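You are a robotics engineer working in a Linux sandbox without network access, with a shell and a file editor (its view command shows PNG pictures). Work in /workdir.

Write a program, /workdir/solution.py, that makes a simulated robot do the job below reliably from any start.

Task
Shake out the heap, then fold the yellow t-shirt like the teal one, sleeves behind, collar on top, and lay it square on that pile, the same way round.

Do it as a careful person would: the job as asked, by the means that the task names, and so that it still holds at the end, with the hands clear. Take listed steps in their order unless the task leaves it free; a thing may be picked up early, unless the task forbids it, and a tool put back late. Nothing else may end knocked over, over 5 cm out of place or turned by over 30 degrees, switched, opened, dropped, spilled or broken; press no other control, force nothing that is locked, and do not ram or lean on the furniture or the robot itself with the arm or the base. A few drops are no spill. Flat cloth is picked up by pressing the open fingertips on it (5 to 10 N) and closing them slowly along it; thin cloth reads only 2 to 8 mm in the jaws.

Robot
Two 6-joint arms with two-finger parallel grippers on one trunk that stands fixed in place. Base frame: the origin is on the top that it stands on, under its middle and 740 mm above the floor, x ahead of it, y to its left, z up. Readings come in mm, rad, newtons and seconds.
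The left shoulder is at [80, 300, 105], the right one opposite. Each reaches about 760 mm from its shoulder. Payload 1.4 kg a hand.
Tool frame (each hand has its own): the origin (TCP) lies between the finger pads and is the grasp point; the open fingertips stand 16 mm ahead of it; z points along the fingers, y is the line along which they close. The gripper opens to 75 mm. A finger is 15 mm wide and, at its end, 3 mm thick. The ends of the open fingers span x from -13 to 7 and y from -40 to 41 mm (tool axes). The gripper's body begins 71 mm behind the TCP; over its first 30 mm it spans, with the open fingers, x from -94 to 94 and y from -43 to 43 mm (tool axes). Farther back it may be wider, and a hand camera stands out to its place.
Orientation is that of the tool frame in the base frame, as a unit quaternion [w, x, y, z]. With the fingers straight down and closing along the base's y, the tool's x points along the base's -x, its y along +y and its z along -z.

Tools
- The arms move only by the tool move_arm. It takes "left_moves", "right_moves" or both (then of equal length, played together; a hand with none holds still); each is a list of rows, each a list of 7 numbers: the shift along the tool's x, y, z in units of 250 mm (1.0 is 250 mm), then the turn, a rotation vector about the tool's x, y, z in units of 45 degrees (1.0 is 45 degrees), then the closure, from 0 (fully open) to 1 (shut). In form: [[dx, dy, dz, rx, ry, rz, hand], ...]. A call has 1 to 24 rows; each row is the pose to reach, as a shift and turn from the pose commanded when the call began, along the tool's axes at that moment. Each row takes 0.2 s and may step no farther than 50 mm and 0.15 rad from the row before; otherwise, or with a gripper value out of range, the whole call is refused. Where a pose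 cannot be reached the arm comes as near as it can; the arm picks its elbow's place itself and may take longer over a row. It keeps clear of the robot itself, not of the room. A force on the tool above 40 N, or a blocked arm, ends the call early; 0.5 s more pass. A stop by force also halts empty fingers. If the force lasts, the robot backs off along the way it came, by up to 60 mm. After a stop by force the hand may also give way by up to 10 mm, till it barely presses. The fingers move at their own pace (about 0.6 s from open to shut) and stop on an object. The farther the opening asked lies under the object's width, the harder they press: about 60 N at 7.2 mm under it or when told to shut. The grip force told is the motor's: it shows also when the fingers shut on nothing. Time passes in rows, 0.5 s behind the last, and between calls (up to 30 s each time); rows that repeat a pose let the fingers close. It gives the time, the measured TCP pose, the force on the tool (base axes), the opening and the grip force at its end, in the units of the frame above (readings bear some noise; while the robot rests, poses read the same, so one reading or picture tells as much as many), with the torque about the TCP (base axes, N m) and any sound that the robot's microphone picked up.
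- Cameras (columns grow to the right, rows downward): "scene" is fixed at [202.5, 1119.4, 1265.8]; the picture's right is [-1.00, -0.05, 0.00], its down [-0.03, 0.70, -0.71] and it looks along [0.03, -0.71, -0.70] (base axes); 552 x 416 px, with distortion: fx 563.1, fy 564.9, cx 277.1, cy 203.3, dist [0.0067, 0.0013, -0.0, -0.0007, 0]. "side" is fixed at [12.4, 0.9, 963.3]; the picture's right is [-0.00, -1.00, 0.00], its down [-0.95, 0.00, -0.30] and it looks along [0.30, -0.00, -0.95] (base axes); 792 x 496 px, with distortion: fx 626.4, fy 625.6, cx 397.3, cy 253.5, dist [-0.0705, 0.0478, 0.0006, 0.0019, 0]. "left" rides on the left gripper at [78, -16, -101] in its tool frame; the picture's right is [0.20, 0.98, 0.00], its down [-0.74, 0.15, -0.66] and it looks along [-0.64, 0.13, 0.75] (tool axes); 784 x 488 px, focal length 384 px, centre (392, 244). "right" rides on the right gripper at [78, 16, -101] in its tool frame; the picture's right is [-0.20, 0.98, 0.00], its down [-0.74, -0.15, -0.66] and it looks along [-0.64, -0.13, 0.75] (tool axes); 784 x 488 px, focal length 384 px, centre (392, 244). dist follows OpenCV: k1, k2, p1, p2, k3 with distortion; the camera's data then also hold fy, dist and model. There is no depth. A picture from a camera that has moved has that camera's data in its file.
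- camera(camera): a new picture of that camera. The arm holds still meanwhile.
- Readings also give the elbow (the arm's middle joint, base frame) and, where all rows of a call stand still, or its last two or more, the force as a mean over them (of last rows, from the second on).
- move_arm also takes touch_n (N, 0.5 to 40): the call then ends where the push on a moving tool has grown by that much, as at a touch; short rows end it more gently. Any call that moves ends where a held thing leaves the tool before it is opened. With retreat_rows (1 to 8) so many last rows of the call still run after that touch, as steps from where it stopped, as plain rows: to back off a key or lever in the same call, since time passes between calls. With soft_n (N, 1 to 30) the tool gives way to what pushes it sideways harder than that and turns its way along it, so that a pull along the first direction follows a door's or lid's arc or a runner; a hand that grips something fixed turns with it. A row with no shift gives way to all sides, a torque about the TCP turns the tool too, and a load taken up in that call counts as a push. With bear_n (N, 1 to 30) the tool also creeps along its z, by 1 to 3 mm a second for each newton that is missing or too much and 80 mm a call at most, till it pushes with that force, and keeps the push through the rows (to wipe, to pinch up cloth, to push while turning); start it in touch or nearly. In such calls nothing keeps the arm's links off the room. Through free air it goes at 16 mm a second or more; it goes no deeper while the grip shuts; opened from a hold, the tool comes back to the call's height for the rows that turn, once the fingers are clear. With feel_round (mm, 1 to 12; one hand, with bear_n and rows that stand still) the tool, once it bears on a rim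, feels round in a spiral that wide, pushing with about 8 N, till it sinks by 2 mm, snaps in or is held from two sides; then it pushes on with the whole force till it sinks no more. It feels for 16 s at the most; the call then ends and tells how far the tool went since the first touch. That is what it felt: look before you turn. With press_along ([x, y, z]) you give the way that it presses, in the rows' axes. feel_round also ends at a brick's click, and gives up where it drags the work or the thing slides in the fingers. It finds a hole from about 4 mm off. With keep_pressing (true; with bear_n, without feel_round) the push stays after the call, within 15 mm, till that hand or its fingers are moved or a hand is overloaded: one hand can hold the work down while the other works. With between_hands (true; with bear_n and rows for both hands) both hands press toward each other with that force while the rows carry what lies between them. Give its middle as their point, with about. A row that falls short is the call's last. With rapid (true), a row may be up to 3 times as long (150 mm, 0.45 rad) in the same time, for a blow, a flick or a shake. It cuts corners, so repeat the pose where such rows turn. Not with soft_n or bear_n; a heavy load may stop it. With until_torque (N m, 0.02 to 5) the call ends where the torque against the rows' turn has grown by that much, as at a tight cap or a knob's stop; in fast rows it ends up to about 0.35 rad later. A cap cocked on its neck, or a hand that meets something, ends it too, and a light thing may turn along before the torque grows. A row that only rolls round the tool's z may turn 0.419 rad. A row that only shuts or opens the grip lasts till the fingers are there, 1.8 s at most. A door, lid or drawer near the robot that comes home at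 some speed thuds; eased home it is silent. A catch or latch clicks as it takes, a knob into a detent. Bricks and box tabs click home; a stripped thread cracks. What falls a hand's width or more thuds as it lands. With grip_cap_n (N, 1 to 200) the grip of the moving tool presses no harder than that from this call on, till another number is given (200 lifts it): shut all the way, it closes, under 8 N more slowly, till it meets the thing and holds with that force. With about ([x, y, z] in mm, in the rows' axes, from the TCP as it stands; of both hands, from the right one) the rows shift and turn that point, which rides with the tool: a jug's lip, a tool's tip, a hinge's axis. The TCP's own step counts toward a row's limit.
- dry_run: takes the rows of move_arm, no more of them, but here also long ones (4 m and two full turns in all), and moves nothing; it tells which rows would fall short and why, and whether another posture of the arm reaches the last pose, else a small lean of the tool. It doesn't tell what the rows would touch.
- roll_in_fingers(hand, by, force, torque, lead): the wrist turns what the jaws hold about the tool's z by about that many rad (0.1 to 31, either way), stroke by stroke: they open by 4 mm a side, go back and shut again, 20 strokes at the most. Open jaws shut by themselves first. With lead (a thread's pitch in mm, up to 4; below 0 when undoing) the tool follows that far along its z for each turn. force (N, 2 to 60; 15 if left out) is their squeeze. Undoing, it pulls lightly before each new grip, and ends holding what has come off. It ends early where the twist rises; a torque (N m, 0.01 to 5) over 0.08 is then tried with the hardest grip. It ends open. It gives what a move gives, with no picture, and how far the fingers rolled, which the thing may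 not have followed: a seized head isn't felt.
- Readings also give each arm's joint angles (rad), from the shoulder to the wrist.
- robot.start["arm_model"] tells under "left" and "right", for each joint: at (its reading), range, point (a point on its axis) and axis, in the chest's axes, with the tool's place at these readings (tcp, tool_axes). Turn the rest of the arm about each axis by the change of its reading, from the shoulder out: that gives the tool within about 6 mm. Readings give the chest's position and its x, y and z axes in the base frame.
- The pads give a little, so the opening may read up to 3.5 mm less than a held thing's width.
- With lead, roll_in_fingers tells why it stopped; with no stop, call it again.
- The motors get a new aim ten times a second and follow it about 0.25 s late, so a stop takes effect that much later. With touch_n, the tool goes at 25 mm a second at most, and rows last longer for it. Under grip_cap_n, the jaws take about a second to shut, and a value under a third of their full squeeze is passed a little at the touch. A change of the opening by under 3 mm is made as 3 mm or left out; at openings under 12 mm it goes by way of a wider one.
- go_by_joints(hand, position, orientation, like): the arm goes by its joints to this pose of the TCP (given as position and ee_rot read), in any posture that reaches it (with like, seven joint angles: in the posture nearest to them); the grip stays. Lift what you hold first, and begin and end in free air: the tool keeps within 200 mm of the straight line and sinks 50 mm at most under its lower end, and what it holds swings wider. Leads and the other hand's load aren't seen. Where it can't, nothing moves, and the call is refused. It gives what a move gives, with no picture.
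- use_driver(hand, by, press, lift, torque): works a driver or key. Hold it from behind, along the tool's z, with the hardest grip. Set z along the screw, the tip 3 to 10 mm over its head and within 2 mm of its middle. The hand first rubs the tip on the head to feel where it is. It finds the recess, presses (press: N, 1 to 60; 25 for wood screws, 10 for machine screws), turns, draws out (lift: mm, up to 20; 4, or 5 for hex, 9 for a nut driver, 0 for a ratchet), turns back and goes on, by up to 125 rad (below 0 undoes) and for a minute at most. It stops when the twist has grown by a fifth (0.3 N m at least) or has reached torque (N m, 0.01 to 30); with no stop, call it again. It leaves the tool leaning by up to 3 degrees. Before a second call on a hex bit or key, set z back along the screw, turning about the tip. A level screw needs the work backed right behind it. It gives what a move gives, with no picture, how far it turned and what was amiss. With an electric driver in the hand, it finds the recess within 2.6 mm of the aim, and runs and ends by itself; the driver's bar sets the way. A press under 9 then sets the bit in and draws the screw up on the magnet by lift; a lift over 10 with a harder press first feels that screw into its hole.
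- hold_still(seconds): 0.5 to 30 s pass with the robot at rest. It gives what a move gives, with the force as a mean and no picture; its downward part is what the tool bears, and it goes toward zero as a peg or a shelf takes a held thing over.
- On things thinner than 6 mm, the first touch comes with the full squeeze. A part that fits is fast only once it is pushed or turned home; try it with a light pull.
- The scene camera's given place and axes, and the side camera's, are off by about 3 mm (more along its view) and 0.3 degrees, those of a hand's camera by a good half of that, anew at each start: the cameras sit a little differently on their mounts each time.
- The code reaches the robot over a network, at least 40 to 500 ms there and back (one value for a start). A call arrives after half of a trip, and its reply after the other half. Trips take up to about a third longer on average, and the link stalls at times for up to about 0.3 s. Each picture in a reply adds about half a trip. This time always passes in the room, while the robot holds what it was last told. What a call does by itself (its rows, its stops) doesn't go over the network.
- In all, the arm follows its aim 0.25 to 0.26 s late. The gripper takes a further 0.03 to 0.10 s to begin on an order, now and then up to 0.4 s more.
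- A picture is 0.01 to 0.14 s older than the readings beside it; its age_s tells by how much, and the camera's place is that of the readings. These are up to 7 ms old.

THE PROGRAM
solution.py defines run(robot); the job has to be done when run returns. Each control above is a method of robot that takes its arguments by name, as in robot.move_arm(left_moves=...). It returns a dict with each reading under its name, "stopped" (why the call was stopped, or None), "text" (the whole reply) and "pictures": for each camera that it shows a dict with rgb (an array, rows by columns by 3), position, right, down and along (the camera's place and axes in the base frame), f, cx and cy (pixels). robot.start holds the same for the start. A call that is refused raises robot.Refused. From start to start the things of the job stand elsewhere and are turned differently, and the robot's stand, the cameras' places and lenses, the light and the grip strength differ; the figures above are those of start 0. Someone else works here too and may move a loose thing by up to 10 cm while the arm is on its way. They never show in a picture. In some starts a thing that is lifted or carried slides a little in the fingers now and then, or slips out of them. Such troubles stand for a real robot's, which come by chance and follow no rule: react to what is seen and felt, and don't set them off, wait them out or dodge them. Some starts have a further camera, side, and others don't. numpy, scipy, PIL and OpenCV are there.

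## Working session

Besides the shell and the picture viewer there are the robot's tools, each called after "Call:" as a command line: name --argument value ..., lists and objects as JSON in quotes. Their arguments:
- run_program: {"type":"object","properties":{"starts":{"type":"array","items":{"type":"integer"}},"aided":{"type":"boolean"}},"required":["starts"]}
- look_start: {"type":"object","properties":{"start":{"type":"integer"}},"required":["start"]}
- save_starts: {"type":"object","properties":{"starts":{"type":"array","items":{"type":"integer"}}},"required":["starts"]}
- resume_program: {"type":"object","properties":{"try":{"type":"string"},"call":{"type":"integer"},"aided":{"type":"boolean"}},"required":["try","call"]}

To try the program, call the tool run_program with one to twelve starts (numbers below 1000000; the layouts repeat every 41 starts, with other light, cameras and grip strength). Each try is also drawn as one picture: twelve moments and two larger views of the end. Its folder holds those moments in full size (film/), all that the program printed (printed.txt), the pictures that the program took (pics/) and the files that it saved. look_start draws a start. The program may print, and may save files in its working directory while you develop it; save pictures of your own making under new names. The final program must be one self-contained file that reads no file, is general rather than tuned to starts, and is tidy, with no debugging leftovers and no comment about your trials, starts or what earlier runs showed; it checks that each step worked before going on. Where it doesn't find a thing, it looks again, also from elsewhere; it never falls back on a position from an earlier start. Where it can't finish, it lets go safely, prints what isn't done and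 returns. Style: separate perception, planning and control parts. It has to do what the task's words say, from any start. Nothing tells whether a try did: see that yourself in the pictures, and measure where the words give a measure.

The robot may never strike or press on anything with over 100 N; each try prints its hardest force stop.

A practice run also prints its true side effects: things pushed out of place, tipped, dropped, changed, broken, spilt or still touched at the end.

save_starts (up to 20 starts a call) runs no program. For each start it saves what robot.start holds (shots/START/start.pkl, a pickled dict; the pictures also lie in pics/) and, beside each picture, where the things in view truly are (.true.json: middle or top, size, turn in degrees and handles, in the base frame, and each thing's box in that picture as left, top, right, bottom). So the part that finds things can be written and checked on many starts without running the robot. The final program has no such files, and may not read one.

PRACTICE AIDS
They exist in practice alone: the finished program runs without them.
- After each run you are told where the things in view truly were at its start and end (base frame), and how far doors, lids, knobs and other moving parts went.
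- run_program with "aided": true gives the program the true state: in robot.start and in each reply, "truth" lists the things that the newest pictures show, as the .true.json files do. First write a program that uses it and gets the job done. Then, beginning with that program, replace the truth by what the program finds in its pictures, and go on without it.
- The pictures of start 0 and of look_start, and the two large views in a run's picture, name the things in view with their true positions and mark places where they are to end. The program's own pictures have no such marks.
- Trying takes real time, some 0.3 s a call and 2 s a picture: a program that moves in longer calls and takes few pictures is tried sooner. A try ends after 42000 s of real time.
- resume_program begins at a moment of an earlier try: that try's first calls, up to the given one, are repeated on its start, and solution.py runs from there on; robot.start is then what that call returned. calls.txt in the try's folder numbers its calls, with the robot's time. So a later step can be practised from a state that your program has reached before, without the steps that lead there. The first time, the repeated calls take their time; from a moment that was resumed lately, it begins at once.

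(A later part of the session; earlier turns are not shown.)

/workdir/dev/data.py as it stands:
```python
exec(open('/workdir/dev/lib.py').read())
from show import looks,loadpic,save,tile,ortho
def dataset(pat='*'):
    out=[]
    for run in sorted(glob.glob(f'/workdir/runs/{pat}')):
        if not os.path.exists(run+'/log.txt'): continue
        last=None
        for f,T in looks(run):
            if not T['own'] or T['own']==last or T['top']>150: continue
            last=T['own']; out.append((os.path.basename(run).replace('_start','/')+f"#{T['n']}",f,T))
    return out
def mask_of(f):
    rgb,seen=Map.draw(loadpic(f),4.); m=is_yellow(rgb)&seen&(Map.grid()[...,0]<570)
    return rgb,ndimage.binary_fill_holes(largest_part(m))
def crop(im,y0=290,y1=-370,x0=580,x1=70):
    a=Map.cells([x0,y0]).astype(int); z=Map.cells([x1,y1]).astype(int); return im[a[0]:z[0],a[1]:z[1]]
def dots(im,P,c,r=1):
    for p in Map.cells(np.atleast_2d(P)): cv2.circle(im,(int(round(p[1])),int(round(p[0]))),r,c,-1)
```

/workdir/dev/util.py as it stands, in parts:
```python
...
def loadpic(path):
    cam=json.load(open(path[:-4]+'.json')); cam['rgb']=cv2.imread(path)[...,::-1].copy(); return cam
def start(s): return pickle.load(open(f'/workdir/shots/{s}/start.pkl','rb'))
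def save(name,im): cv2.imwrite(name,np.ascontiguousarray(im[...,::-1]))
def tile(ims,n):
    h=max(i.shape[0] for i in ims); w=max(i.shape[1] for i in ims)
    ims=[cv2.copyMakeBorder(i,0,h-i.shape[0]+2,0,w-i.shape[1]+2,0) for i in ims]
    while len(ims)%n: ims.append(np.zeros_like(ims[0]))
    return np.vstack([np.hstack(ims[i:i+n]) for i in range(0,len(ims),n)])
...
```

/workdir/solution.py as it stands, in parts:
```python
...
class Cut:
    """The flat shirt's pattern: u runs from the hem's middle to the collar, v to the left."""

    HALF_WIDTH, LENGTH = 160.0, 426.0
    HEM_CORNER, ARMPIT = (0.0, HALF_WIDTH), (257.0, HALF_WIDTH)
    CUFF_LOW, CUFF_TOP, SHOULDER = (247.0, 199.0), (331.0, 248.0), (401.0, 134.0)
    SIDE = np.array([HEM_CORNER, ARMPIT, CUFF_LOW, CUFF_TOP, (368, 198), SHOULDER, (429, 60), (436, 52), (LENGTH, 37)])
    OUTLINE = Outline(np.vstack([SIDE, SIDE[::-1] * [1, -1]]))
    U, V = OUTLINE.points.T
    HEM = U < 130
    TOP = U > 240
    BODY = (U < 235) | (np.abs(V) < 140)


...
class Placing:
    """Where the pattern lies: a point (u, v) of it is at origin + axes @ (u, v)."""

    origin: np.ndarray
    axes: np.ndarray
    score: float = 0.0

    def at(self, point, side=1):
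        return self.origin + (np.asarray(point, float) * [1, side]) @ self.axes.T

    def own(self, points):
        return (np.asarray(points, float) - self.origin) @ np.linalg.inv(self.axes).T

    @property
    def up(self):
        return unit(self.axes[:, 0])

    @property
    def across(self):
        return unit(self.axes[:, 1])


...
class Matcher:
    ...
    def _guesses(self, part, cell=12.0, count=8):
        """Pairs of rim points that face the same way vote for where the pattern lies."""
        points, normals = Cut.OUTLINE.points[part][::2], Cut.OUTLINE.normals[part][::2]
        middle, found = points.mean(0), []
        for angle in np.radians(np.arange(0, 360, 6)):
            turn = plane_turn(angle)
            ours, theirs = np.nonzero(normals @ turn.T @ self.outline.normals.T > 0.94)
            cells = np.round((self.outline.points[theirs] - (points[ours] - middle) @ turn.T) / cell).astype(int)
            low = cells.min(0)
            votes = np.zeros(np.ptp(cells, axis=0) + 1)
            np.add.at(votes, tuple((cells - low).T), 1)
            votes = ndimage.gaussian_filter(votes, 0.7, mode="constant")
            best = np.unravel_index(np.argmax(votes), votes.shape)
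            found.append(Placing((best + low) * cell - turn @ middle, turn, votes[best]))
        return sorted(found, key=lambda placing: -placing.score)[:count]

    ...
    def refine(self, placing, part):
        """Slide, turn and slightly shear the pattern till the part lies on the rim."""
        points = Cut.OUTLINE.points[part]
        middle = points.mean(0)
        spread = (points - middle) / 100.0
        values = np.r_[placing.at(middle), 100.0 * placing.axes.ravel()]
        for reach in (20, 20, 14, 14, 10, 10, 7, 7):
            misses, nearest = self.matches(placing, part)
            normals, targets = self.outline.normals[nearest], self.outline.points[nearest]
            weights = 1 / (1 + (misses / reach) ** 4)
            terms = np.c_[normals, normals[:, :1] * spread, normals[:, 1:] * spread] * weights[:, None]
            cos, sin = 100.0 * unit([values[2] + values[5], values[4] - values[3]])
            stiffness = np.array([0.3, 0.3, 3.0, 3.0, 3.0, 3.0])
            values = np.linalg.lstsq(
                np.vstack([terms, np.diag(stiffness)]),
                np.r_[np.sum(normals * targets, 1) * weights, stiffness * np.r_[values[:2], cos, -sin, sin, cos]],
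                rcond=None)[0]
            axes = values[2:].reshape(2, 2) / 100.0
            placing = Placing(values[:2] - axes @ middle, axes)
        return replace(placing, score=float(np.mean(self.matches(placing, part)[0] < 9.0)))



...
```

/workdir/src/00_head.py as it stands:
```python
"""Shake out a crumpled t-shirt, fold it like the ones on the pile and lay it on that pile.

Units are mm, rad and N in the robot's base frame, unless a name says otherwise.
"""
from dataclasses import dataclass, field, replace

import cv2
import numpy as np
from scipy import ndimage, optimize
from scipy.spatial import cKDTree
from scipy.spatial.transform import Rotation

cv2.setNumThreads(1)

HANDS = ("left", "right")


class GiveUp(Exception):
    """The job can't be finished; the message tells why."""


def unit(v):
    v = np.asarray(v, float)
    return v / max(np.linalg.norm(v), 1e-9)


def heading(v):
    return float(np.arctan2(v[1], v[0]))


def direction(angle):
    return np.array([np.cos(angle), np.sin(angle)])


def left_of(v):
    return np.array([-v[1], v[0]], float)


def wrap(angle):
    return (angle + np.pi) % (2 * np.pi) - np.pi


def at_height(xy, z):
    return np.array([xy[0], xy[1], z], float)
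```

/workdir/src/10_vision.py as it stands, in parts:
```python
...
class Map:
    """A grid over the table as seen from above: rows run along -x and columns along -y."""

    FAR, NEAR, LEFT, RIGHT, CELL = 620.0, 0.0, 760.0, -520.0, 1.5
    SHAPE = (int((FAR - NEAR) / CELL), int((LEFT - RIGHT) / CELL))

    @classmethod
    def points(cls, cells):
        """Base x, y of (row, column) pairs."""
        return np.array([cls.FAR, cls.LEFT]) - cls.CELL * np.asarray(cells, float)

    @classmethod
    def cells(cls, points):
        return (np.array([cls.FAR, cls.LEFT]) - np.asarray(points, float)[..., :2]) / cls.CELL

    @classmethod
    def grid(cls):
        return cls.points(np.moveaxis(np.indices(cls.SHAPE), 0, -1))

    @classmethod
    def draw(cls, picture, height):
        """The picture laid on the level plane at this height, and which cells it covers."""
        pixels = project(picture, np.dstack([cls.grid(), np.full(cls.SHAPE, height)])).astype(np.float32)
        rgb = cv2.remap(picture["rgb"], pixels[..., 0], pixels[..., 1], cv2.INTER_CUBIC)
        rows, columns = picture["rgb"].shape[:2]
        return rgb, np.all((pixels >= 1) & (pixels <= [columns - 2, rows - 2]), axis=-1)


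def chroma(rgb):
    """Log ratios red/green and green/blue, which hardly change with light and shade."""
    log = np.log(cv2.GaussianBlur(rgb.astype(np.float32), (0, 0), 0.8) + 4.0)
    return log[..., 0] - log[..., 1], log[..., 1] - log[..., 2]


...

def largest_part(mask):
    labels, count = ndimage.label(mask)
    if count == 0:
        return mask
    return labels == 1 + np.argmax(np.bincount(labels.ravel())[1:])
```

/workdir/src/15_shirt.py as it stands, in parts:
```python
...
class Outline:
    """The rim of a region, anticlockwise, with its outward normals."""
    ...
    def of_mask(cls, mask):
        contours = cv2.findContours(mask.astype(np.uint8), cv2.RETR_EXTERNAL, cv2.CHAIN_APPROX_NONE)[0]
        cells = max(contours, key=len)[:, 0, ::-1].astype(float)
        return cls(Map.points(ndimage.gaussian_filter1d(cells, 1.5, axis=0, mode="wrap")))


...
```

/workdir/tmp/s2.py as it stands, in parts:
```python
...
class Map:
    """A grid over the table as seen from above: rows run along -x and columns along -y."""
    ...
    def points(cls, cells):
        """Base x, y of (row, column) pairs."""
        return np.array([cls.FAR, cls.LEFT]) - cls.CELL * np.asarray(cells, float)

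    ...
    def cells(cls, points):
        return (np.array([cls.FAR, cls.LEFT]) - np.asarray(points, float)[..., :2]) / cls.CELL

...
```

View /workdir/tmp/a.png

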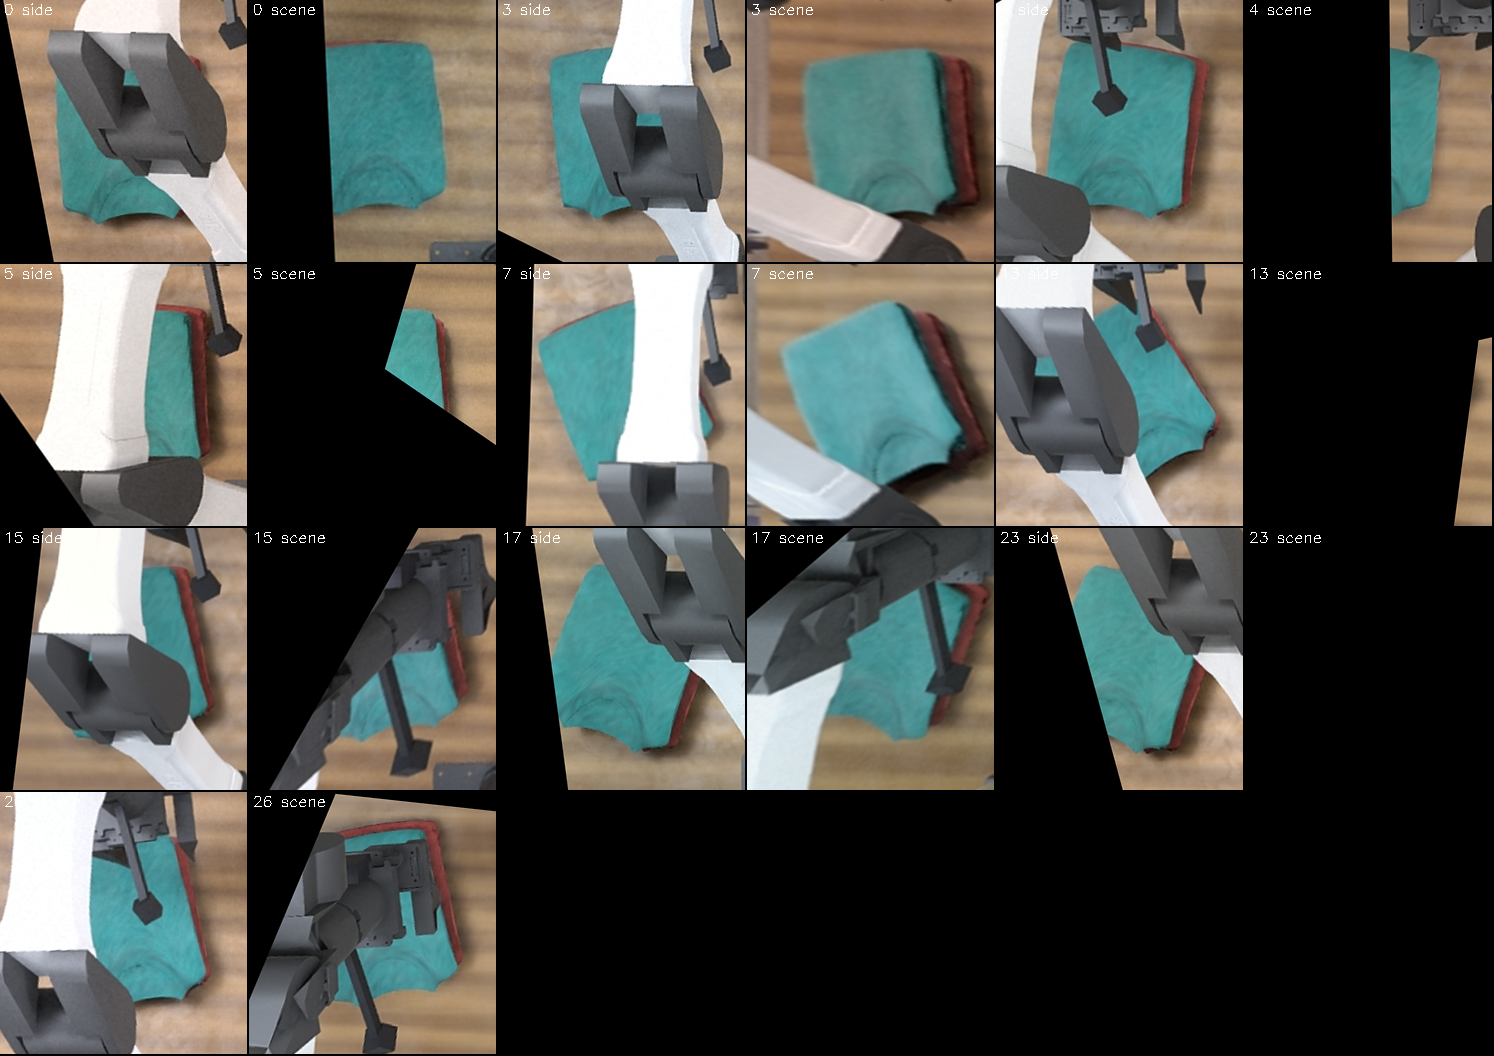

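```bash
cd /workdir && cat dev/lib.py && cat > tmp/t1.py <<'EOF'
import sys; sys.path.insert(0,'/workdir/dev')
exec(open('/workdir/dev/data.py').read())
ims=[]; res=[]
for name,f,T in dataset('00[6-9]*'):
    if T['open']>0.22 or T['top']<105: continue
    rgb,m=mask_of(f); o=Outline.of_mask(m); c=Map.points(np.argwhere(m)).mean(0)
    out=[]
    for r in (20,30,45):
        fill=ndimage.gaussian_filter(m.astype(float),r/Map.CELL)
        val=ndimage.map_coordinates(fill,Map.cells(o.points).T,order=1); out.append(o.points[np.argmin(val)])
    far=o.points[np.argmax(np.linalg.norm(o.points-c,axis=1))]; out.append(far)
    S=np.array(T['own'][2][:2]); res.append([int(np.linalg.norm(p-S)) for p in out]); print(name,res[-1],end='; ')
    im=rgb.copy()
    for p,col in zip(out,[(255,0,0),(0,200,0),(0,0,255),(0,0,0)]): dots(im,p,col,3)
    dots(im,S,(255,0,255),2)
    a=Map.cells(c).astype(int); ims.append(cv2.resize(im[a[0]-100:a[0]+100,a[1]-100:a[1]+100],None,fx=1.5,fy=1.5))
save('tmp/a.png',tile(ims[:10],5))
EOF
python3 tmp/t1.py
```

```text
import sys,os,glob; sys.path.insert(0,'/workdir/dev')
exec(''.join(open(f).read() for f in sorted(glob.glob('/workdir/src/*.py'))))
D=np.radians
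008/1#2 [19, 18, 18, 231]; 008/13#2 [11, 11, 11, 10]; 008/15#2 [15, 15, 15, 228]; 008/17#2 [18, 18, 229, 229]; 008/2#2 [15, 15, 15, 226]; 008/23#2 [14, 13, 13, 13]; 008/24#2 [21, 227, 227, 227]; 008/26#2 [17, 17, 228, 228]; 008/3#2 [17, 17, 229, 229]; 008/35#2 [20, 20, 227, 227]; 008/36#2 [18, 18, 18, 226]; 008/8#2 [24, 24, 225, 225]; 009/1#4 [19, 19, 231, 231]; 009/13#4 [11, 10, 10, 10]; 009/15#4 [15, 15, 15, 229]; 009/17#4 [18, 18, 228, 228]; 009/2#4 [15, 15, 15, 226]; 009/23#4 [13, 13, 13, 13]; 009/24#4 [21, 21, 227, 227]; 009/26#4 [228, 228, 228, 228]; 009/3#4 [17, 17, 229, 229]; 009/35#4 [20, 20, 227, 227]; 009/36#4 [18, 18, 18, 226]; 009/8#4 [24, 24, 24, 224]; 
```

View /workdir/tmp/a.png

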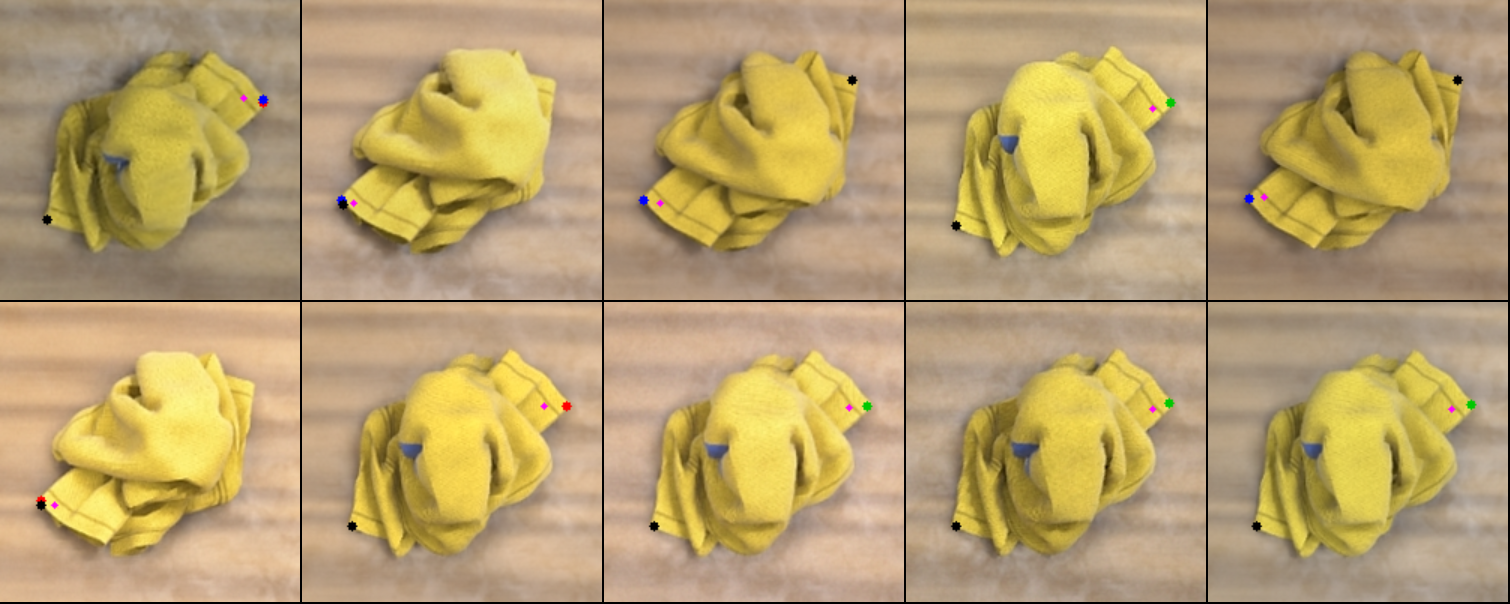

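```bash
cd /workdir && cat > tmp/t1.py <<'EOF'
import sys; sys.path.insert(0,'/workdir/dev')
exec(open('/workdir/dev/data.py').read())
R={}
for name,f,T in dataset('00[6-9]*'):
    if T['open']>0.22 or T['top']<105: continue
    rgb,m=mask_of(f); o=Outline.of_mask(m); S=np.array(T['own'][2][:2]); d=np.linalg.norm(o.points-S,axis=1)
    for r in (10,14,18,22,26):
        fill=ndimage.gaussian_filter(m.astype(float),r/Map.CELL)
        val=ndimage.map_coordinates(fill,Map.cells(o.points).T,order=1); R.setdefault(r,[]).append(int(1000*(val[d>90].min()-val[d<90].min())))
for r,v in R.items(): print(r,v)
EOF
python3 tmp/t1.py; python3 - <<'EOF'
import sys; sys.path.insert(0,'/workdir/dev')
from util import *
for s in (0,3,5,13,15,17,23,26,40):
    p=start(s)['pictures']; print(s,[np.round(p[c]['position']).astype(int).tolist() for c in ('side','scene')],p['scene']['rgb'].shape,round(p['scene']['f']),p['side']['rgb'].shape,round(p['side']['f']))
EOF
```

```text
10 [-2, -4, 25, -1, 14, 12, 15, 1, 9, 13, 5, 15, 0, -11, 14, -7, 13, 21, 13, 4, 9, 13, -1, 9]
14 [-2, 8, 20, 4, 18, 25, 0, 14, 12, 3, 12, 18, 0, 3, 13, 0, 19, 28, 0, -6, 12, 3, 6, 14]
18 [0, 11, 28, 7, 24, 30, 0, 13, 9, 2, 19, 8, 3, 9, 21, 10, 25, 32, 1, -3, 6, 4, 16, 12]
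22 [1, 15, 33, 8, 26, 31, 1, 12, 7, 4, 21, 7, 4, 13, 24, 10, 26, 35, 2, -1, 5, 5, 19, 11]
26 [0, 16, 31, 6, 24, 31, 1, 8, 4, 4, 20, 5, 3, 16, 24, 8, 25, 35, 2, -1, 3, 4, 18, 8]
0 [[12, 1, 963], [202, 1119, 1266]] (416, 552, 3) 563 (496, 792, 3) 626
3 [[106, 137, 978], [-51, -562, 702]] (416, 552, 3) 563 (496, 792, 3) 597
5 [[412, -107, 964], [-181, 331, 806]] (416, 552, 3) 563 (496, 792, 3) 626
13 [[-52, 44, 926], [834, -40, 741]] (416, 552, 3) 563 (496, 792, 3) 626
15 [[172, -27, 988], [814, -95, 759]] (416, 552, 3) 556 (496, 792, 3) 626
17 [[7, 22, 966], [694, -215, 801]] (416, 552, 3) 563 (496, 792, 3) 626
23 [[-54, -11, 940], [819, 83, 748]] (416, 552, 3) 563 (496, 792, 3) 626
26 [[108, 44, 986], [697, 10, 833]] (416, 552, 3) 563 (496, 792, 3) 582
40 [[102, -21, 986], [314, 517, 804]] (416, 552, 3) 450 (496, 792, 3) 626
```

```bash
cd /workdir && mkdir -p old && cp -r src old/src_v1 && cp dev/prim.py dev/hook.py old/ && python3 - <<'EOF'
import re
s=open('src/10_vision.py').read()
s=s.replace('''def largest_part(mask):''','''def is_teal(rgb):
    red, yellow = chroma(rgb)
    return (red < -0.25) & (np.abs(yellow) < 0.35)


def is_blue(rgb):
    return chroma(rgb)[1] < -0.3


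def dark_lines(rgb):
    """How strongly each cell lies on a thin dark line, such as a seam."""
    log = np.log(rgb[..., :2].astype(np.float32).sum(-1) + 4.0)
    rr, rc, cc = (ndimage.gaussian_filter(log, 1.0, order=order) for order in ((2, 0), (1, 1), (0, 2)))
    return (rr + cc) / 2 + np.hypot((rr - cc) / 2, rc)


def largest_part(mask):''')
s=s.replace('''    @classmethod
    def grid(cls):''','''    @classmethod
    def read(cls, layer, points):
        """The values of a layer of the map at these points."""
        cells = np.moveaxis(cls.cells(np.atleast_2d(points)), -1, 0)
        return ndimage.map_coordinates(layer.astype(np.float32), cells, order=1)

    @classmethod
    def grid(cls):''')
s=s.replace("FAR, NEAR, LEFT, RIGHT, CELL = 620.0, 0.0, 760.0, -520.0, 1.5","FAR, NEAR, LEFT, RIGHT, CELL = 600.0, 0.0, 760.0, -520.0, 1.5")
open('src/10_vision.py','w').write(s.rstrip()+'\n')
EOF
cat > src/15_shirt.py <<'EOF'


# ----------------------------------------------------------------------------------------------
# Perception: outlines and the shirt's pattern
# ----------------------------------------------------------------------------------------------

@dataclass
class Outline:
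    """Evenly spaced points of a rim, with their outward normals."""

    points: np.ndarray
    normals: np.ndarray

    @classmethod
    def of_polygon(cls, polygon, spacing=4.0):
        polygon = np.asarray(polygon, float)
        if cv2.contourArea(polygon.astype(np.float32), True) < 0:
            polygon = polygon[::-1]
        closed = np.vstack([polygon, polygon[:1]])
        way = np.r_[0, np.cumsum(np.linalg.norm(np.diff(closed, axis=0), axis=1))]
        points = np.stack([np.interp(np.arange(0, way[-1], spacing), way, closed[:, k]) for k in range(2)], -1)
        along = np.roll(points, -2, 0) - np.roll(points, 2, 0)
        return cls(points, along[:, ::-1] * [1, -1] / np.maximum(np.linalg.norm(along, axis=1, keepdims=True), 1e-6))

    @classmethod
    def of_half(cls, half):
        """The outline that is made of this half and its mirror image."""
        return cls.of_polygon(np.vstack([half, np.array(half)[::-1] * [1, -1]]))

    @classmethod
    def of_mask(cls, mask):
        contours = cv2.findContours(mask.astype(np.uint8), cv2.RETR_EXTERNAL, cv2.CHAIN_APPROX_NONE)[0]
        cells = max(contours, key=len)[:, 0, ::-1].astype(float)
        return cls.of_polygon(Map.points(ndimage.gaussian_filter1d(cells, 1.5, axis=0, mode="wrap")))

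    def where(self, test):
        """The part whose two coordinates pass the test."""
        chosen = test(*self.points.T)
        return Outline(self.points[chosen], self.normals[chosen])


class Cut:
    """The flat shirt's pattern: u runs from the hem's middle to the collar, v to the left."""

    HALF_WIDTH, LENGTH, HEM_SEAM = 160.0, 436.0, 15.0
    FOLDED_LENGTH, FOLDED_WIDTH = 229.0, 189.0
    HEM_CORNER, ARMPIT, SHOULDER = (0.0, HALF_WIDTH), (257.0, HALF_WIDTH), (401.0, 134.0)
    CUFF_LOW, CUFF_TOP = (247.0, 199.0), (331.0, 248.0)
    NECK = [(429.0, 60.0), (LENGTH, 52.0), (426.0, 37.0)]
    WHOLE = Outline.of_half([HEM_CORNER, ARMPIT, CUFF_LOW, CUFF_TOP, (368.0, 198.0), SHOULDER, *NECK])
    HEM = WHOLE.where(lambda u, v: u < 130)
    TOP = WHOLE.where(lambda u, v: u > 240)
    BODY = WHOLE.where(lambda u, v: (u < 235) | (np.abs(v) < 140))
    FOLDED = Outline.of_half([(LENGTH - FOLDED_LENGTH, FOLDED_WIDTH / 2), (414.0, FOLDED_WIDTH / 2), *NECK])


@dataclass
class Placing:
    """Where the pattern lies: a point (u, v) of it is at origin + axes @ (u, v)."""

    origin: np.ndarray
    axes: np.ndarray
    score: float = 0.0

    def at(self, point, side=1):
        return self.origin + (np.asarray(point, float) * [1, side]) @ self.axes.T

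    @property
    def up(self):
        return unit(self.axes[:, 0])

    @property
    def across(self):
        return left_of(self.up)


class Matcher:
    """Fits parts of the pattern to a rim."""

    NORMAL_WEIGHT = 14.0

    def __init__(self, rim):
        self.rim = rim
        self.tree = cKDTree(np.c_[rim.points, self.NORMAL_WEIGHT * rim.normals])

    def fit(self, part, stiffness=3.0):
        fits = [self.refine(guess, part, stiffness) for guess in self._guesses(part)]
        return max(fits, key=lambda placing: placing.score)

    def _guesses(self, part, cell=12.0, count=8):
        """Pairs of rim points that face the same way vote for where the pattern lies."""
        points, normals = part.points[::2], part.normals[::2]
        middle, found = points.mean(0), []
        for angle in np.radians(np.arange(0, 360, 6)):
            turn = np.array([direction(angle), left_of(direction(angle))]).T
            ours, theirs = np.nonzero(normals @ turn.T @ self.rim.normals.T > 0.94)
            if len(ours) == 0:
                continue
            cells = np.round((self.rim.points[theirs] - (points[ours] - middle) @ turn.T) / cell).astype(int)
            low = cells.min(0)
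            votes = np.zeros(np.ptp(cells, axis=0) + 1)
            np.add.at(votes, tuple((cells - low).T), 1)
            votes = ndimage.gaussian_filter(votes, 0.7, mode="constant")
            best = np.unravel_index(np.argmax(votes), votes.shape)
            found.append(Placing((best + low) * cell - turn @ middle, turn, votes[best]))
        return sorted(found, key=lambda placing: -placing.score)[:count]

    def misses(self, placing, part):
        """For each point of the part: how far off the rim is, and which point of it is nearest."""
        return self.tree.query(np.c_[placing.at(part.points), self.NORMAL_WEIGHT * part.normals @ placing.axes.T])

    def refine(self, placing, part, stiffness=3.0):
        """Slide, turn and slightly shear the pattern till the part lies on the rim."""
        middle = part.points.mean(0)
        spread = (part.points - middle) / 100.0
        values = np.r_[placing.at(middle), 100.0 * placing.axes.ravel()]
        rigid = np.vstack([0.3 * np.eye(6), stiffness * np.array([[0, 0, 1, 0, 0, -1], [0, 0, 0, 1, 1, 0]]) / 2 ** 0.5])
        for reach in (20, 20, 14, 14, 10, 10, 7, 7):
            misses, nearest = self.misses(placing, part)
            normals, targets = self.rim.normals[nearest], self.rim.points[nearest]
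            weights = 1 / (1 + (misses / reach) ** 4)
            terms = np.c_[normals, normals[:, :1] * spread, normals[:, 1:] * spread] * weights[:, None]
            cos, sin = unit([values[2] + values[5], values[4] - values[3]])
            scale = stiffness * np.array([0, 0, cos, -sin, sin, cos]) / 2 ** 0.5
            values = np.linalg.lstsq(
                np.vstack([terms, rigid, scale]),
                np.r_[np.sum(normals * targets, 1) * weights, 0.3 * values, 0, 0, 100.0 * stiffness * 2 ** 0.5],
                rcond=None)[0]
            axes = values[2:].reshape(2, 2) / 100.0
            placing = Placing(values[:2] - axes @ middle, axes)
        return replace(placing, score=float(np.mean(self.misses(placing, part)[0] < 9.0)))


@dataclass
class Box:
    """The rectangle of a folded shirt; `up` points to its collar."""

    middle: np.ndarray
    up: np.ndarray
    length: float
    width: float
    overhang: float = 0.0

    @property
    def across(self):
        return left_of(self.up)

    def at(self, along, across=0.0):
        return self.middle + along * self.up + across * self.across

    def offsets(self, other):
        """How far the middles of this box's four edges lie from the other's, across those edges."""
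        shift = self.middle - other.middle
        return np.array([shift @ axis + sign * (ours - theirs) / 2 for sign in (1, -1) for axis, ours, theirs in
                         ((other.up, self.length, other.length), (other.across, self.width, other.width))])


# ----------------------------------------------------------------------------------------------
# Perception: the cloth on the table
# ----------------------------------------------------------------------------------------------

class Cloth:
    """A shirt of one colour as one or more pictures show it, taken to lie at one height."""

    LEAST_AREA = 4000.0

    def __init__(self, pictures, colour, height):
        self.colour, self.height = colour, height
        views = [Map.draw(picture, height) for picture in pictures]
        self.rgb = views[-1][0]
        self.seen = np.any([seen for _, seen in views], axis=0)
        coloured = np.any([colour(rgb) & seen for rgb, seen in views], axis=0)
        self.mask = ndimage.binary_fill_holes(largest_part(ndimage.binary_opening(coloured, iterations=2)))
        self.points = Map.points(np.argwhere(self.mask))
        self.area = len(self.points) * Map.CELL ** 2

    @property
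    def found(self):
        return self.area > self.LEAST_AREA

    @cached_property
    def rim(self):
        """The outline, without the stretches where the pictures end."""
        inside = ndimage.binary_erosion(self.seen, iterations=4, border_value=1)
        return Outline.of_mask(self.mask).where(lambda x, y: Map.read(inside, np.c_[x, y]) > 0.5)

    @cached_property
    def matcher(self):
        return Matcher(self.rim)

    def has_moved(self, picture):
        """Whether a later picture shows this cloth where it was not; hidden parts don't count."""
        rgb, seen = Map.draw(picture, self.height)
        away = ndimage.distance_transform_edt(~self.mask) * Map.CELL
        fresh = self.colour(rgb) & seen & (away > 10) & (away < 110) & (Map.grid()[..., 0] < TABLE_END)
        return ndimage.binary_opening(fresh, iterations=2).sum() * Map.CELL ** 2 > 600

    def covers(self, points):
        return Map.read(self.mask, points) > 0.5

    def shows_print(self):
        return (is_blue(self.rgb) & self.mask).sum() * Map.CELL ** 2 > 700

    def shows_hem(self, placing):
        """Whether the hem's seam runs along the pattern's hem; a folded edge has none."""
        v, u = np.meshgrid(np.linspace(-125, 125, 50), np.arange(Cut.HEM_SEAM - 8, Cut.HEM_SEAM + 20, 1.0))
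        lines = dark_lines(self.rgb)
        near, plain = (Map.read(lines, placing.at(np.dstack([u + shift, v]))).reshape(len(u), 10, 5).mean(2).max(0)
                       for shift in (0, 50))
        return np.mean(near > 1.8 * np.median(plain)) > 0.75

    def inward(self, point, radius=35.0):
        """The way into the cloth from a point of its rim."""
        distances = np.linalg.norm(self.points - point, axis=1)
        return unit(self.points[distances < distances.min() + radius].mean(0) - point)

    def outermost(self, near, outward, radius=50.0):
        """Of the rim's points near a place, the one that lies farthest out."""
        distances = np.linalg.norm(self.rim.points - near, axis=1)
        points = self.rim.points[distances < distances.min() + radius]
        return points[np.argmax(points @ outward)]

    def corners(self):
        """The rim's corners, the sharpest first."""
        fill = Map.read(ndimage.gaussian_filter(self.mask.astype(np.float32), 22.0 / Map.CELL), self.rim.points)
        corners = []
        for point in self.rim.points[np.argsort(fill)][:len(fill) // 2]:
            if all(np.linalg.norm(point - other) > 70 for other in corners):
                corners.append(point)
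        return corners

    def ends(self):
        """The two points that lie farthest apart."""
        gaps = np.linalg.norm(self.rim.points[:, None] - self.rim.points, axis=-1)
        return self.rim.points[list(np.unravel_index(np.argmax(gaps), gaps.shape))]

    def box(self, up):
        """The rectangle round the cloth whose length runs about along `up`."""
        for reach in (0.5, 0.3):
            angles = wrap(4 * (np.arctan2(*self.rim.normals.T[::-1]) - heading(up))) / 4
            up = direction(heading(up) + np.median(angles[np.abs(angles) < reach]))
        edges, overhangs = [], []
        for outward, share in ((up, 95), (-up, 70), (left_of(up), 70), (-left_of(up), 70)):
            reaches = self.rim.points @ outward
            facing = (self.rim.normals @ outward > 0.7) & (reaches > np.median(self.points @ outward))
            edges.append(np.percentile(reaches[facing], share) if facing.any() else reaches.max())
            overhangs.append(reaches.max() - edges[-1])
        middle = (up * (edges[0] - edges[1]) + left_of(up) * (edges[2] - edges[3])) / 2
        return Box(middle, up, edges[0] + edges[1], edges[2] + edges[3], max(overhangs))

    def folded_box(self):
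        """The rectangle of a neatly folded shirt, its collar found by the neck's notch; None if it isn't one."""
        placing = self.matcher.fit(Cut.FOLDED, stiffness=12.0)
        middle = placing.at((Cut.LENGTH - Cut.FOLDED_LENGTH / 2, 0))
        return Box(middle, placing.up, Cut.FOLDED_LENGTH, Cut.FOLDED_WIDTH) if placing.score > 0.45 else None
EOF
python3 - <<'EOF'
s=open('/workdir/src/00_head.py').read()
s=s.replace("from dataclasses import dataclass, field, replace\n","from dataclasses import dataclass, field, replace\nfrom functools import cached_property\nfrom itertools import groupby\n").replace("from scipy import ndimage, optimize","from scipy import ndimage")
s=s.replace('HANDS = ("left", "right")\n','HANDS = ("left", "right")\nSIDE = {"left": 1, "right": -1}\nAHEAD, LEFTWARD = np.array([1.0, 0.0]), np.array([0.0, 1.0])\nTABLE_END = 530.0\nPILE_HEIGHT = 42.0\ndeg = np.radians\n')
open('/workdir/src/00_head.py','w').write(s.rstrip()+'\n')
s=open('/workdir/src/10_vision.py').read()
open('/workdir/src/10_vision.py','w').write('\n\n'+s.lstrip('\n'))
EOF
cat > tmp/t2.py <<'EOF'
import sys,time; sys.path.insert(0,'/workdir/dev')
exec(open('/workdir/dev/data.py').read())
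for name,f,T in dataset('0[01][2-9]*'):
    if T['open']<0.5: continue
    c=Cloth([loadpic(f)],is_yellow,4.); t=time.time()
    F=[c.matcher.fit(p) for p in (Cut.BODY,Cut.HEM,Cut.TOP)]
    print(name,T['open'],[round(p.score,2) for p in F],'seam' if c.shows_hem(F[1]) else '-','print' if c.shows_print() else '-',np.round(np.linalg.norm(F[1].axes,axis=0),2),end=' | ')
EOF
python3 tmp/t2.py
```

```text
009/1#25 0.64 [0.41, 0.59, 0.87] - print [1. 1.] | 009/13#35 0.61 [0.32, 0.49, 0.74] - - [1. 1.] | 009/15#24 0.71 [0.72, 1.0, 0.41] seam - [1.   1.01] | 009/15#35 0.6 [0.64, 0.86, 0.38] seam - [1.   0.92] | 009/17#25 0.7 [0.69, 0.99, 0.49] seam - [1.   0.99] | 009/17#34 0.81 [0.8, 0.89, 0.48] seam print [1.   0.95] | 009/2#25 0.68 [0.6, 0.88, 0.51] - - [1.   0.95] | 009/2#37 0.75 [0.72, 1.0, 0.4] seam - [1.   1.01] | 009/2#46 0.61 [0.66, 0.88, 0.44] - - [1.   0.91] | 009/23#24 0.63 [0.38, 0.58, 0.81] - print [1.   1.01] | 009/24#27 0.56 [0.59, 1.0, 0.42] - - [1.   1.02] | 009/24#39 0.58 [0.38, 0.68, 0.69] - print [1.   0.97] | 009/26#27 0.67 [0.45, 0.57, 0.88] - print [1.   0.98] | 009/3#25 0.65 [0.58, 0.88, 0.56] - - [1.   0.93] | 009/3#38 0.72 [0.72, 1.0, 0.42] seam - [1.   1.01] | 009/3#47 0.66 [0.71, 1.0, 0.41] seam - [1.   0.97] | 009/35#25 0.75 [0.72, 1.0, 0.38] seam - [1. 1.] | 009/35#34 0.87 [0.97, 0.97, 0.5] seam print [1.   0.93] | 009/36#25 0.71 [0.72, 1.0, 0.39] seam - [1.   1.01] | 009/36#34 0.92 [0.89, 0.8, 0.85] seam print [1.   0.96] | 009/8#27 0.69 [0.7, 1.0, 0.44] seam - [1.   1.01] | 009/8#38 0.92 [0.97, 0.96, 0.75] seam print [1.   0.96] | 012/8#4 0.69 [0.7, 1.0, 0.44] seam - [1.   1.01] | 012/8#14 0.97 [0.93, 0.88, 0.85] seam print [1.   0.99] | 012/8#22 0.7 [0.6, 0.78, 0.47] - print [1. 1.] | 013/26#4 0.67 [0.45, 0.56, 0.87] - print [1.   0.99] | 013/26#16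 0.7 [0.58, 1.0, 0.58] - - [1.   0.98] | 014/8#4 0.97 [0.93, 0.88, 0.85] seam print [1.   0.99] | 014/8#10 0.71 [0.6, 0.72, 0.44] - - [1. 1.] | 014/8#16 0.69 [0.59, 0.73, 0.44] - - [1. 1.] | 014/8#22 0.63 [0.47, 0.75, 0.47] - - [1. 1.] | 014/8#28 0.51 [0.46, 0.74, 0.43] - - [1. 1.] | 014/8#36 0.51 [0.44, 0.77, 0.4] - - [1. 1.] | 016/8#4 0.97 [0.93, 0.88, 0.85] seam print [1.   0.99] | 016/8#13 0.89 [0.69, 0.62, 0.86] - print [1.   0.99] | 016/8#19 0.72 [0.62, 0.72, 0.48] - - [1.   0.99] | 016/8#29 0.72 [0.65, 0.72, 0.48] - - [1. 1.] | 017/8#4 0.69 [0.7, 1.0, 0.44] seam - [1.   1.01] | 017/8#13 0.91 [1.0, 1.0, 0.55] seam print [1.   0.97] | 017/8#23 0.68 [0.6, 0.68, 0.5] seam print [1. 1.] | 017/8#34 0.51 [0.42, 0.77, 0.41] - print [1. 1.] | 018/8#4 0.91 [1.0, 1.0, 0.55] seam print [1.   0.97] | 018/8#8 0.89 [0.91, 1.0, 0.77] seam print [1.   0.92] | 018/8#12 0.79 [0.53, 0.68, 0.73] - print [1. 1.] | 018/8#17 0.69 [0.46, 0.68, 0.46] - print [1.   1.04] | 
```

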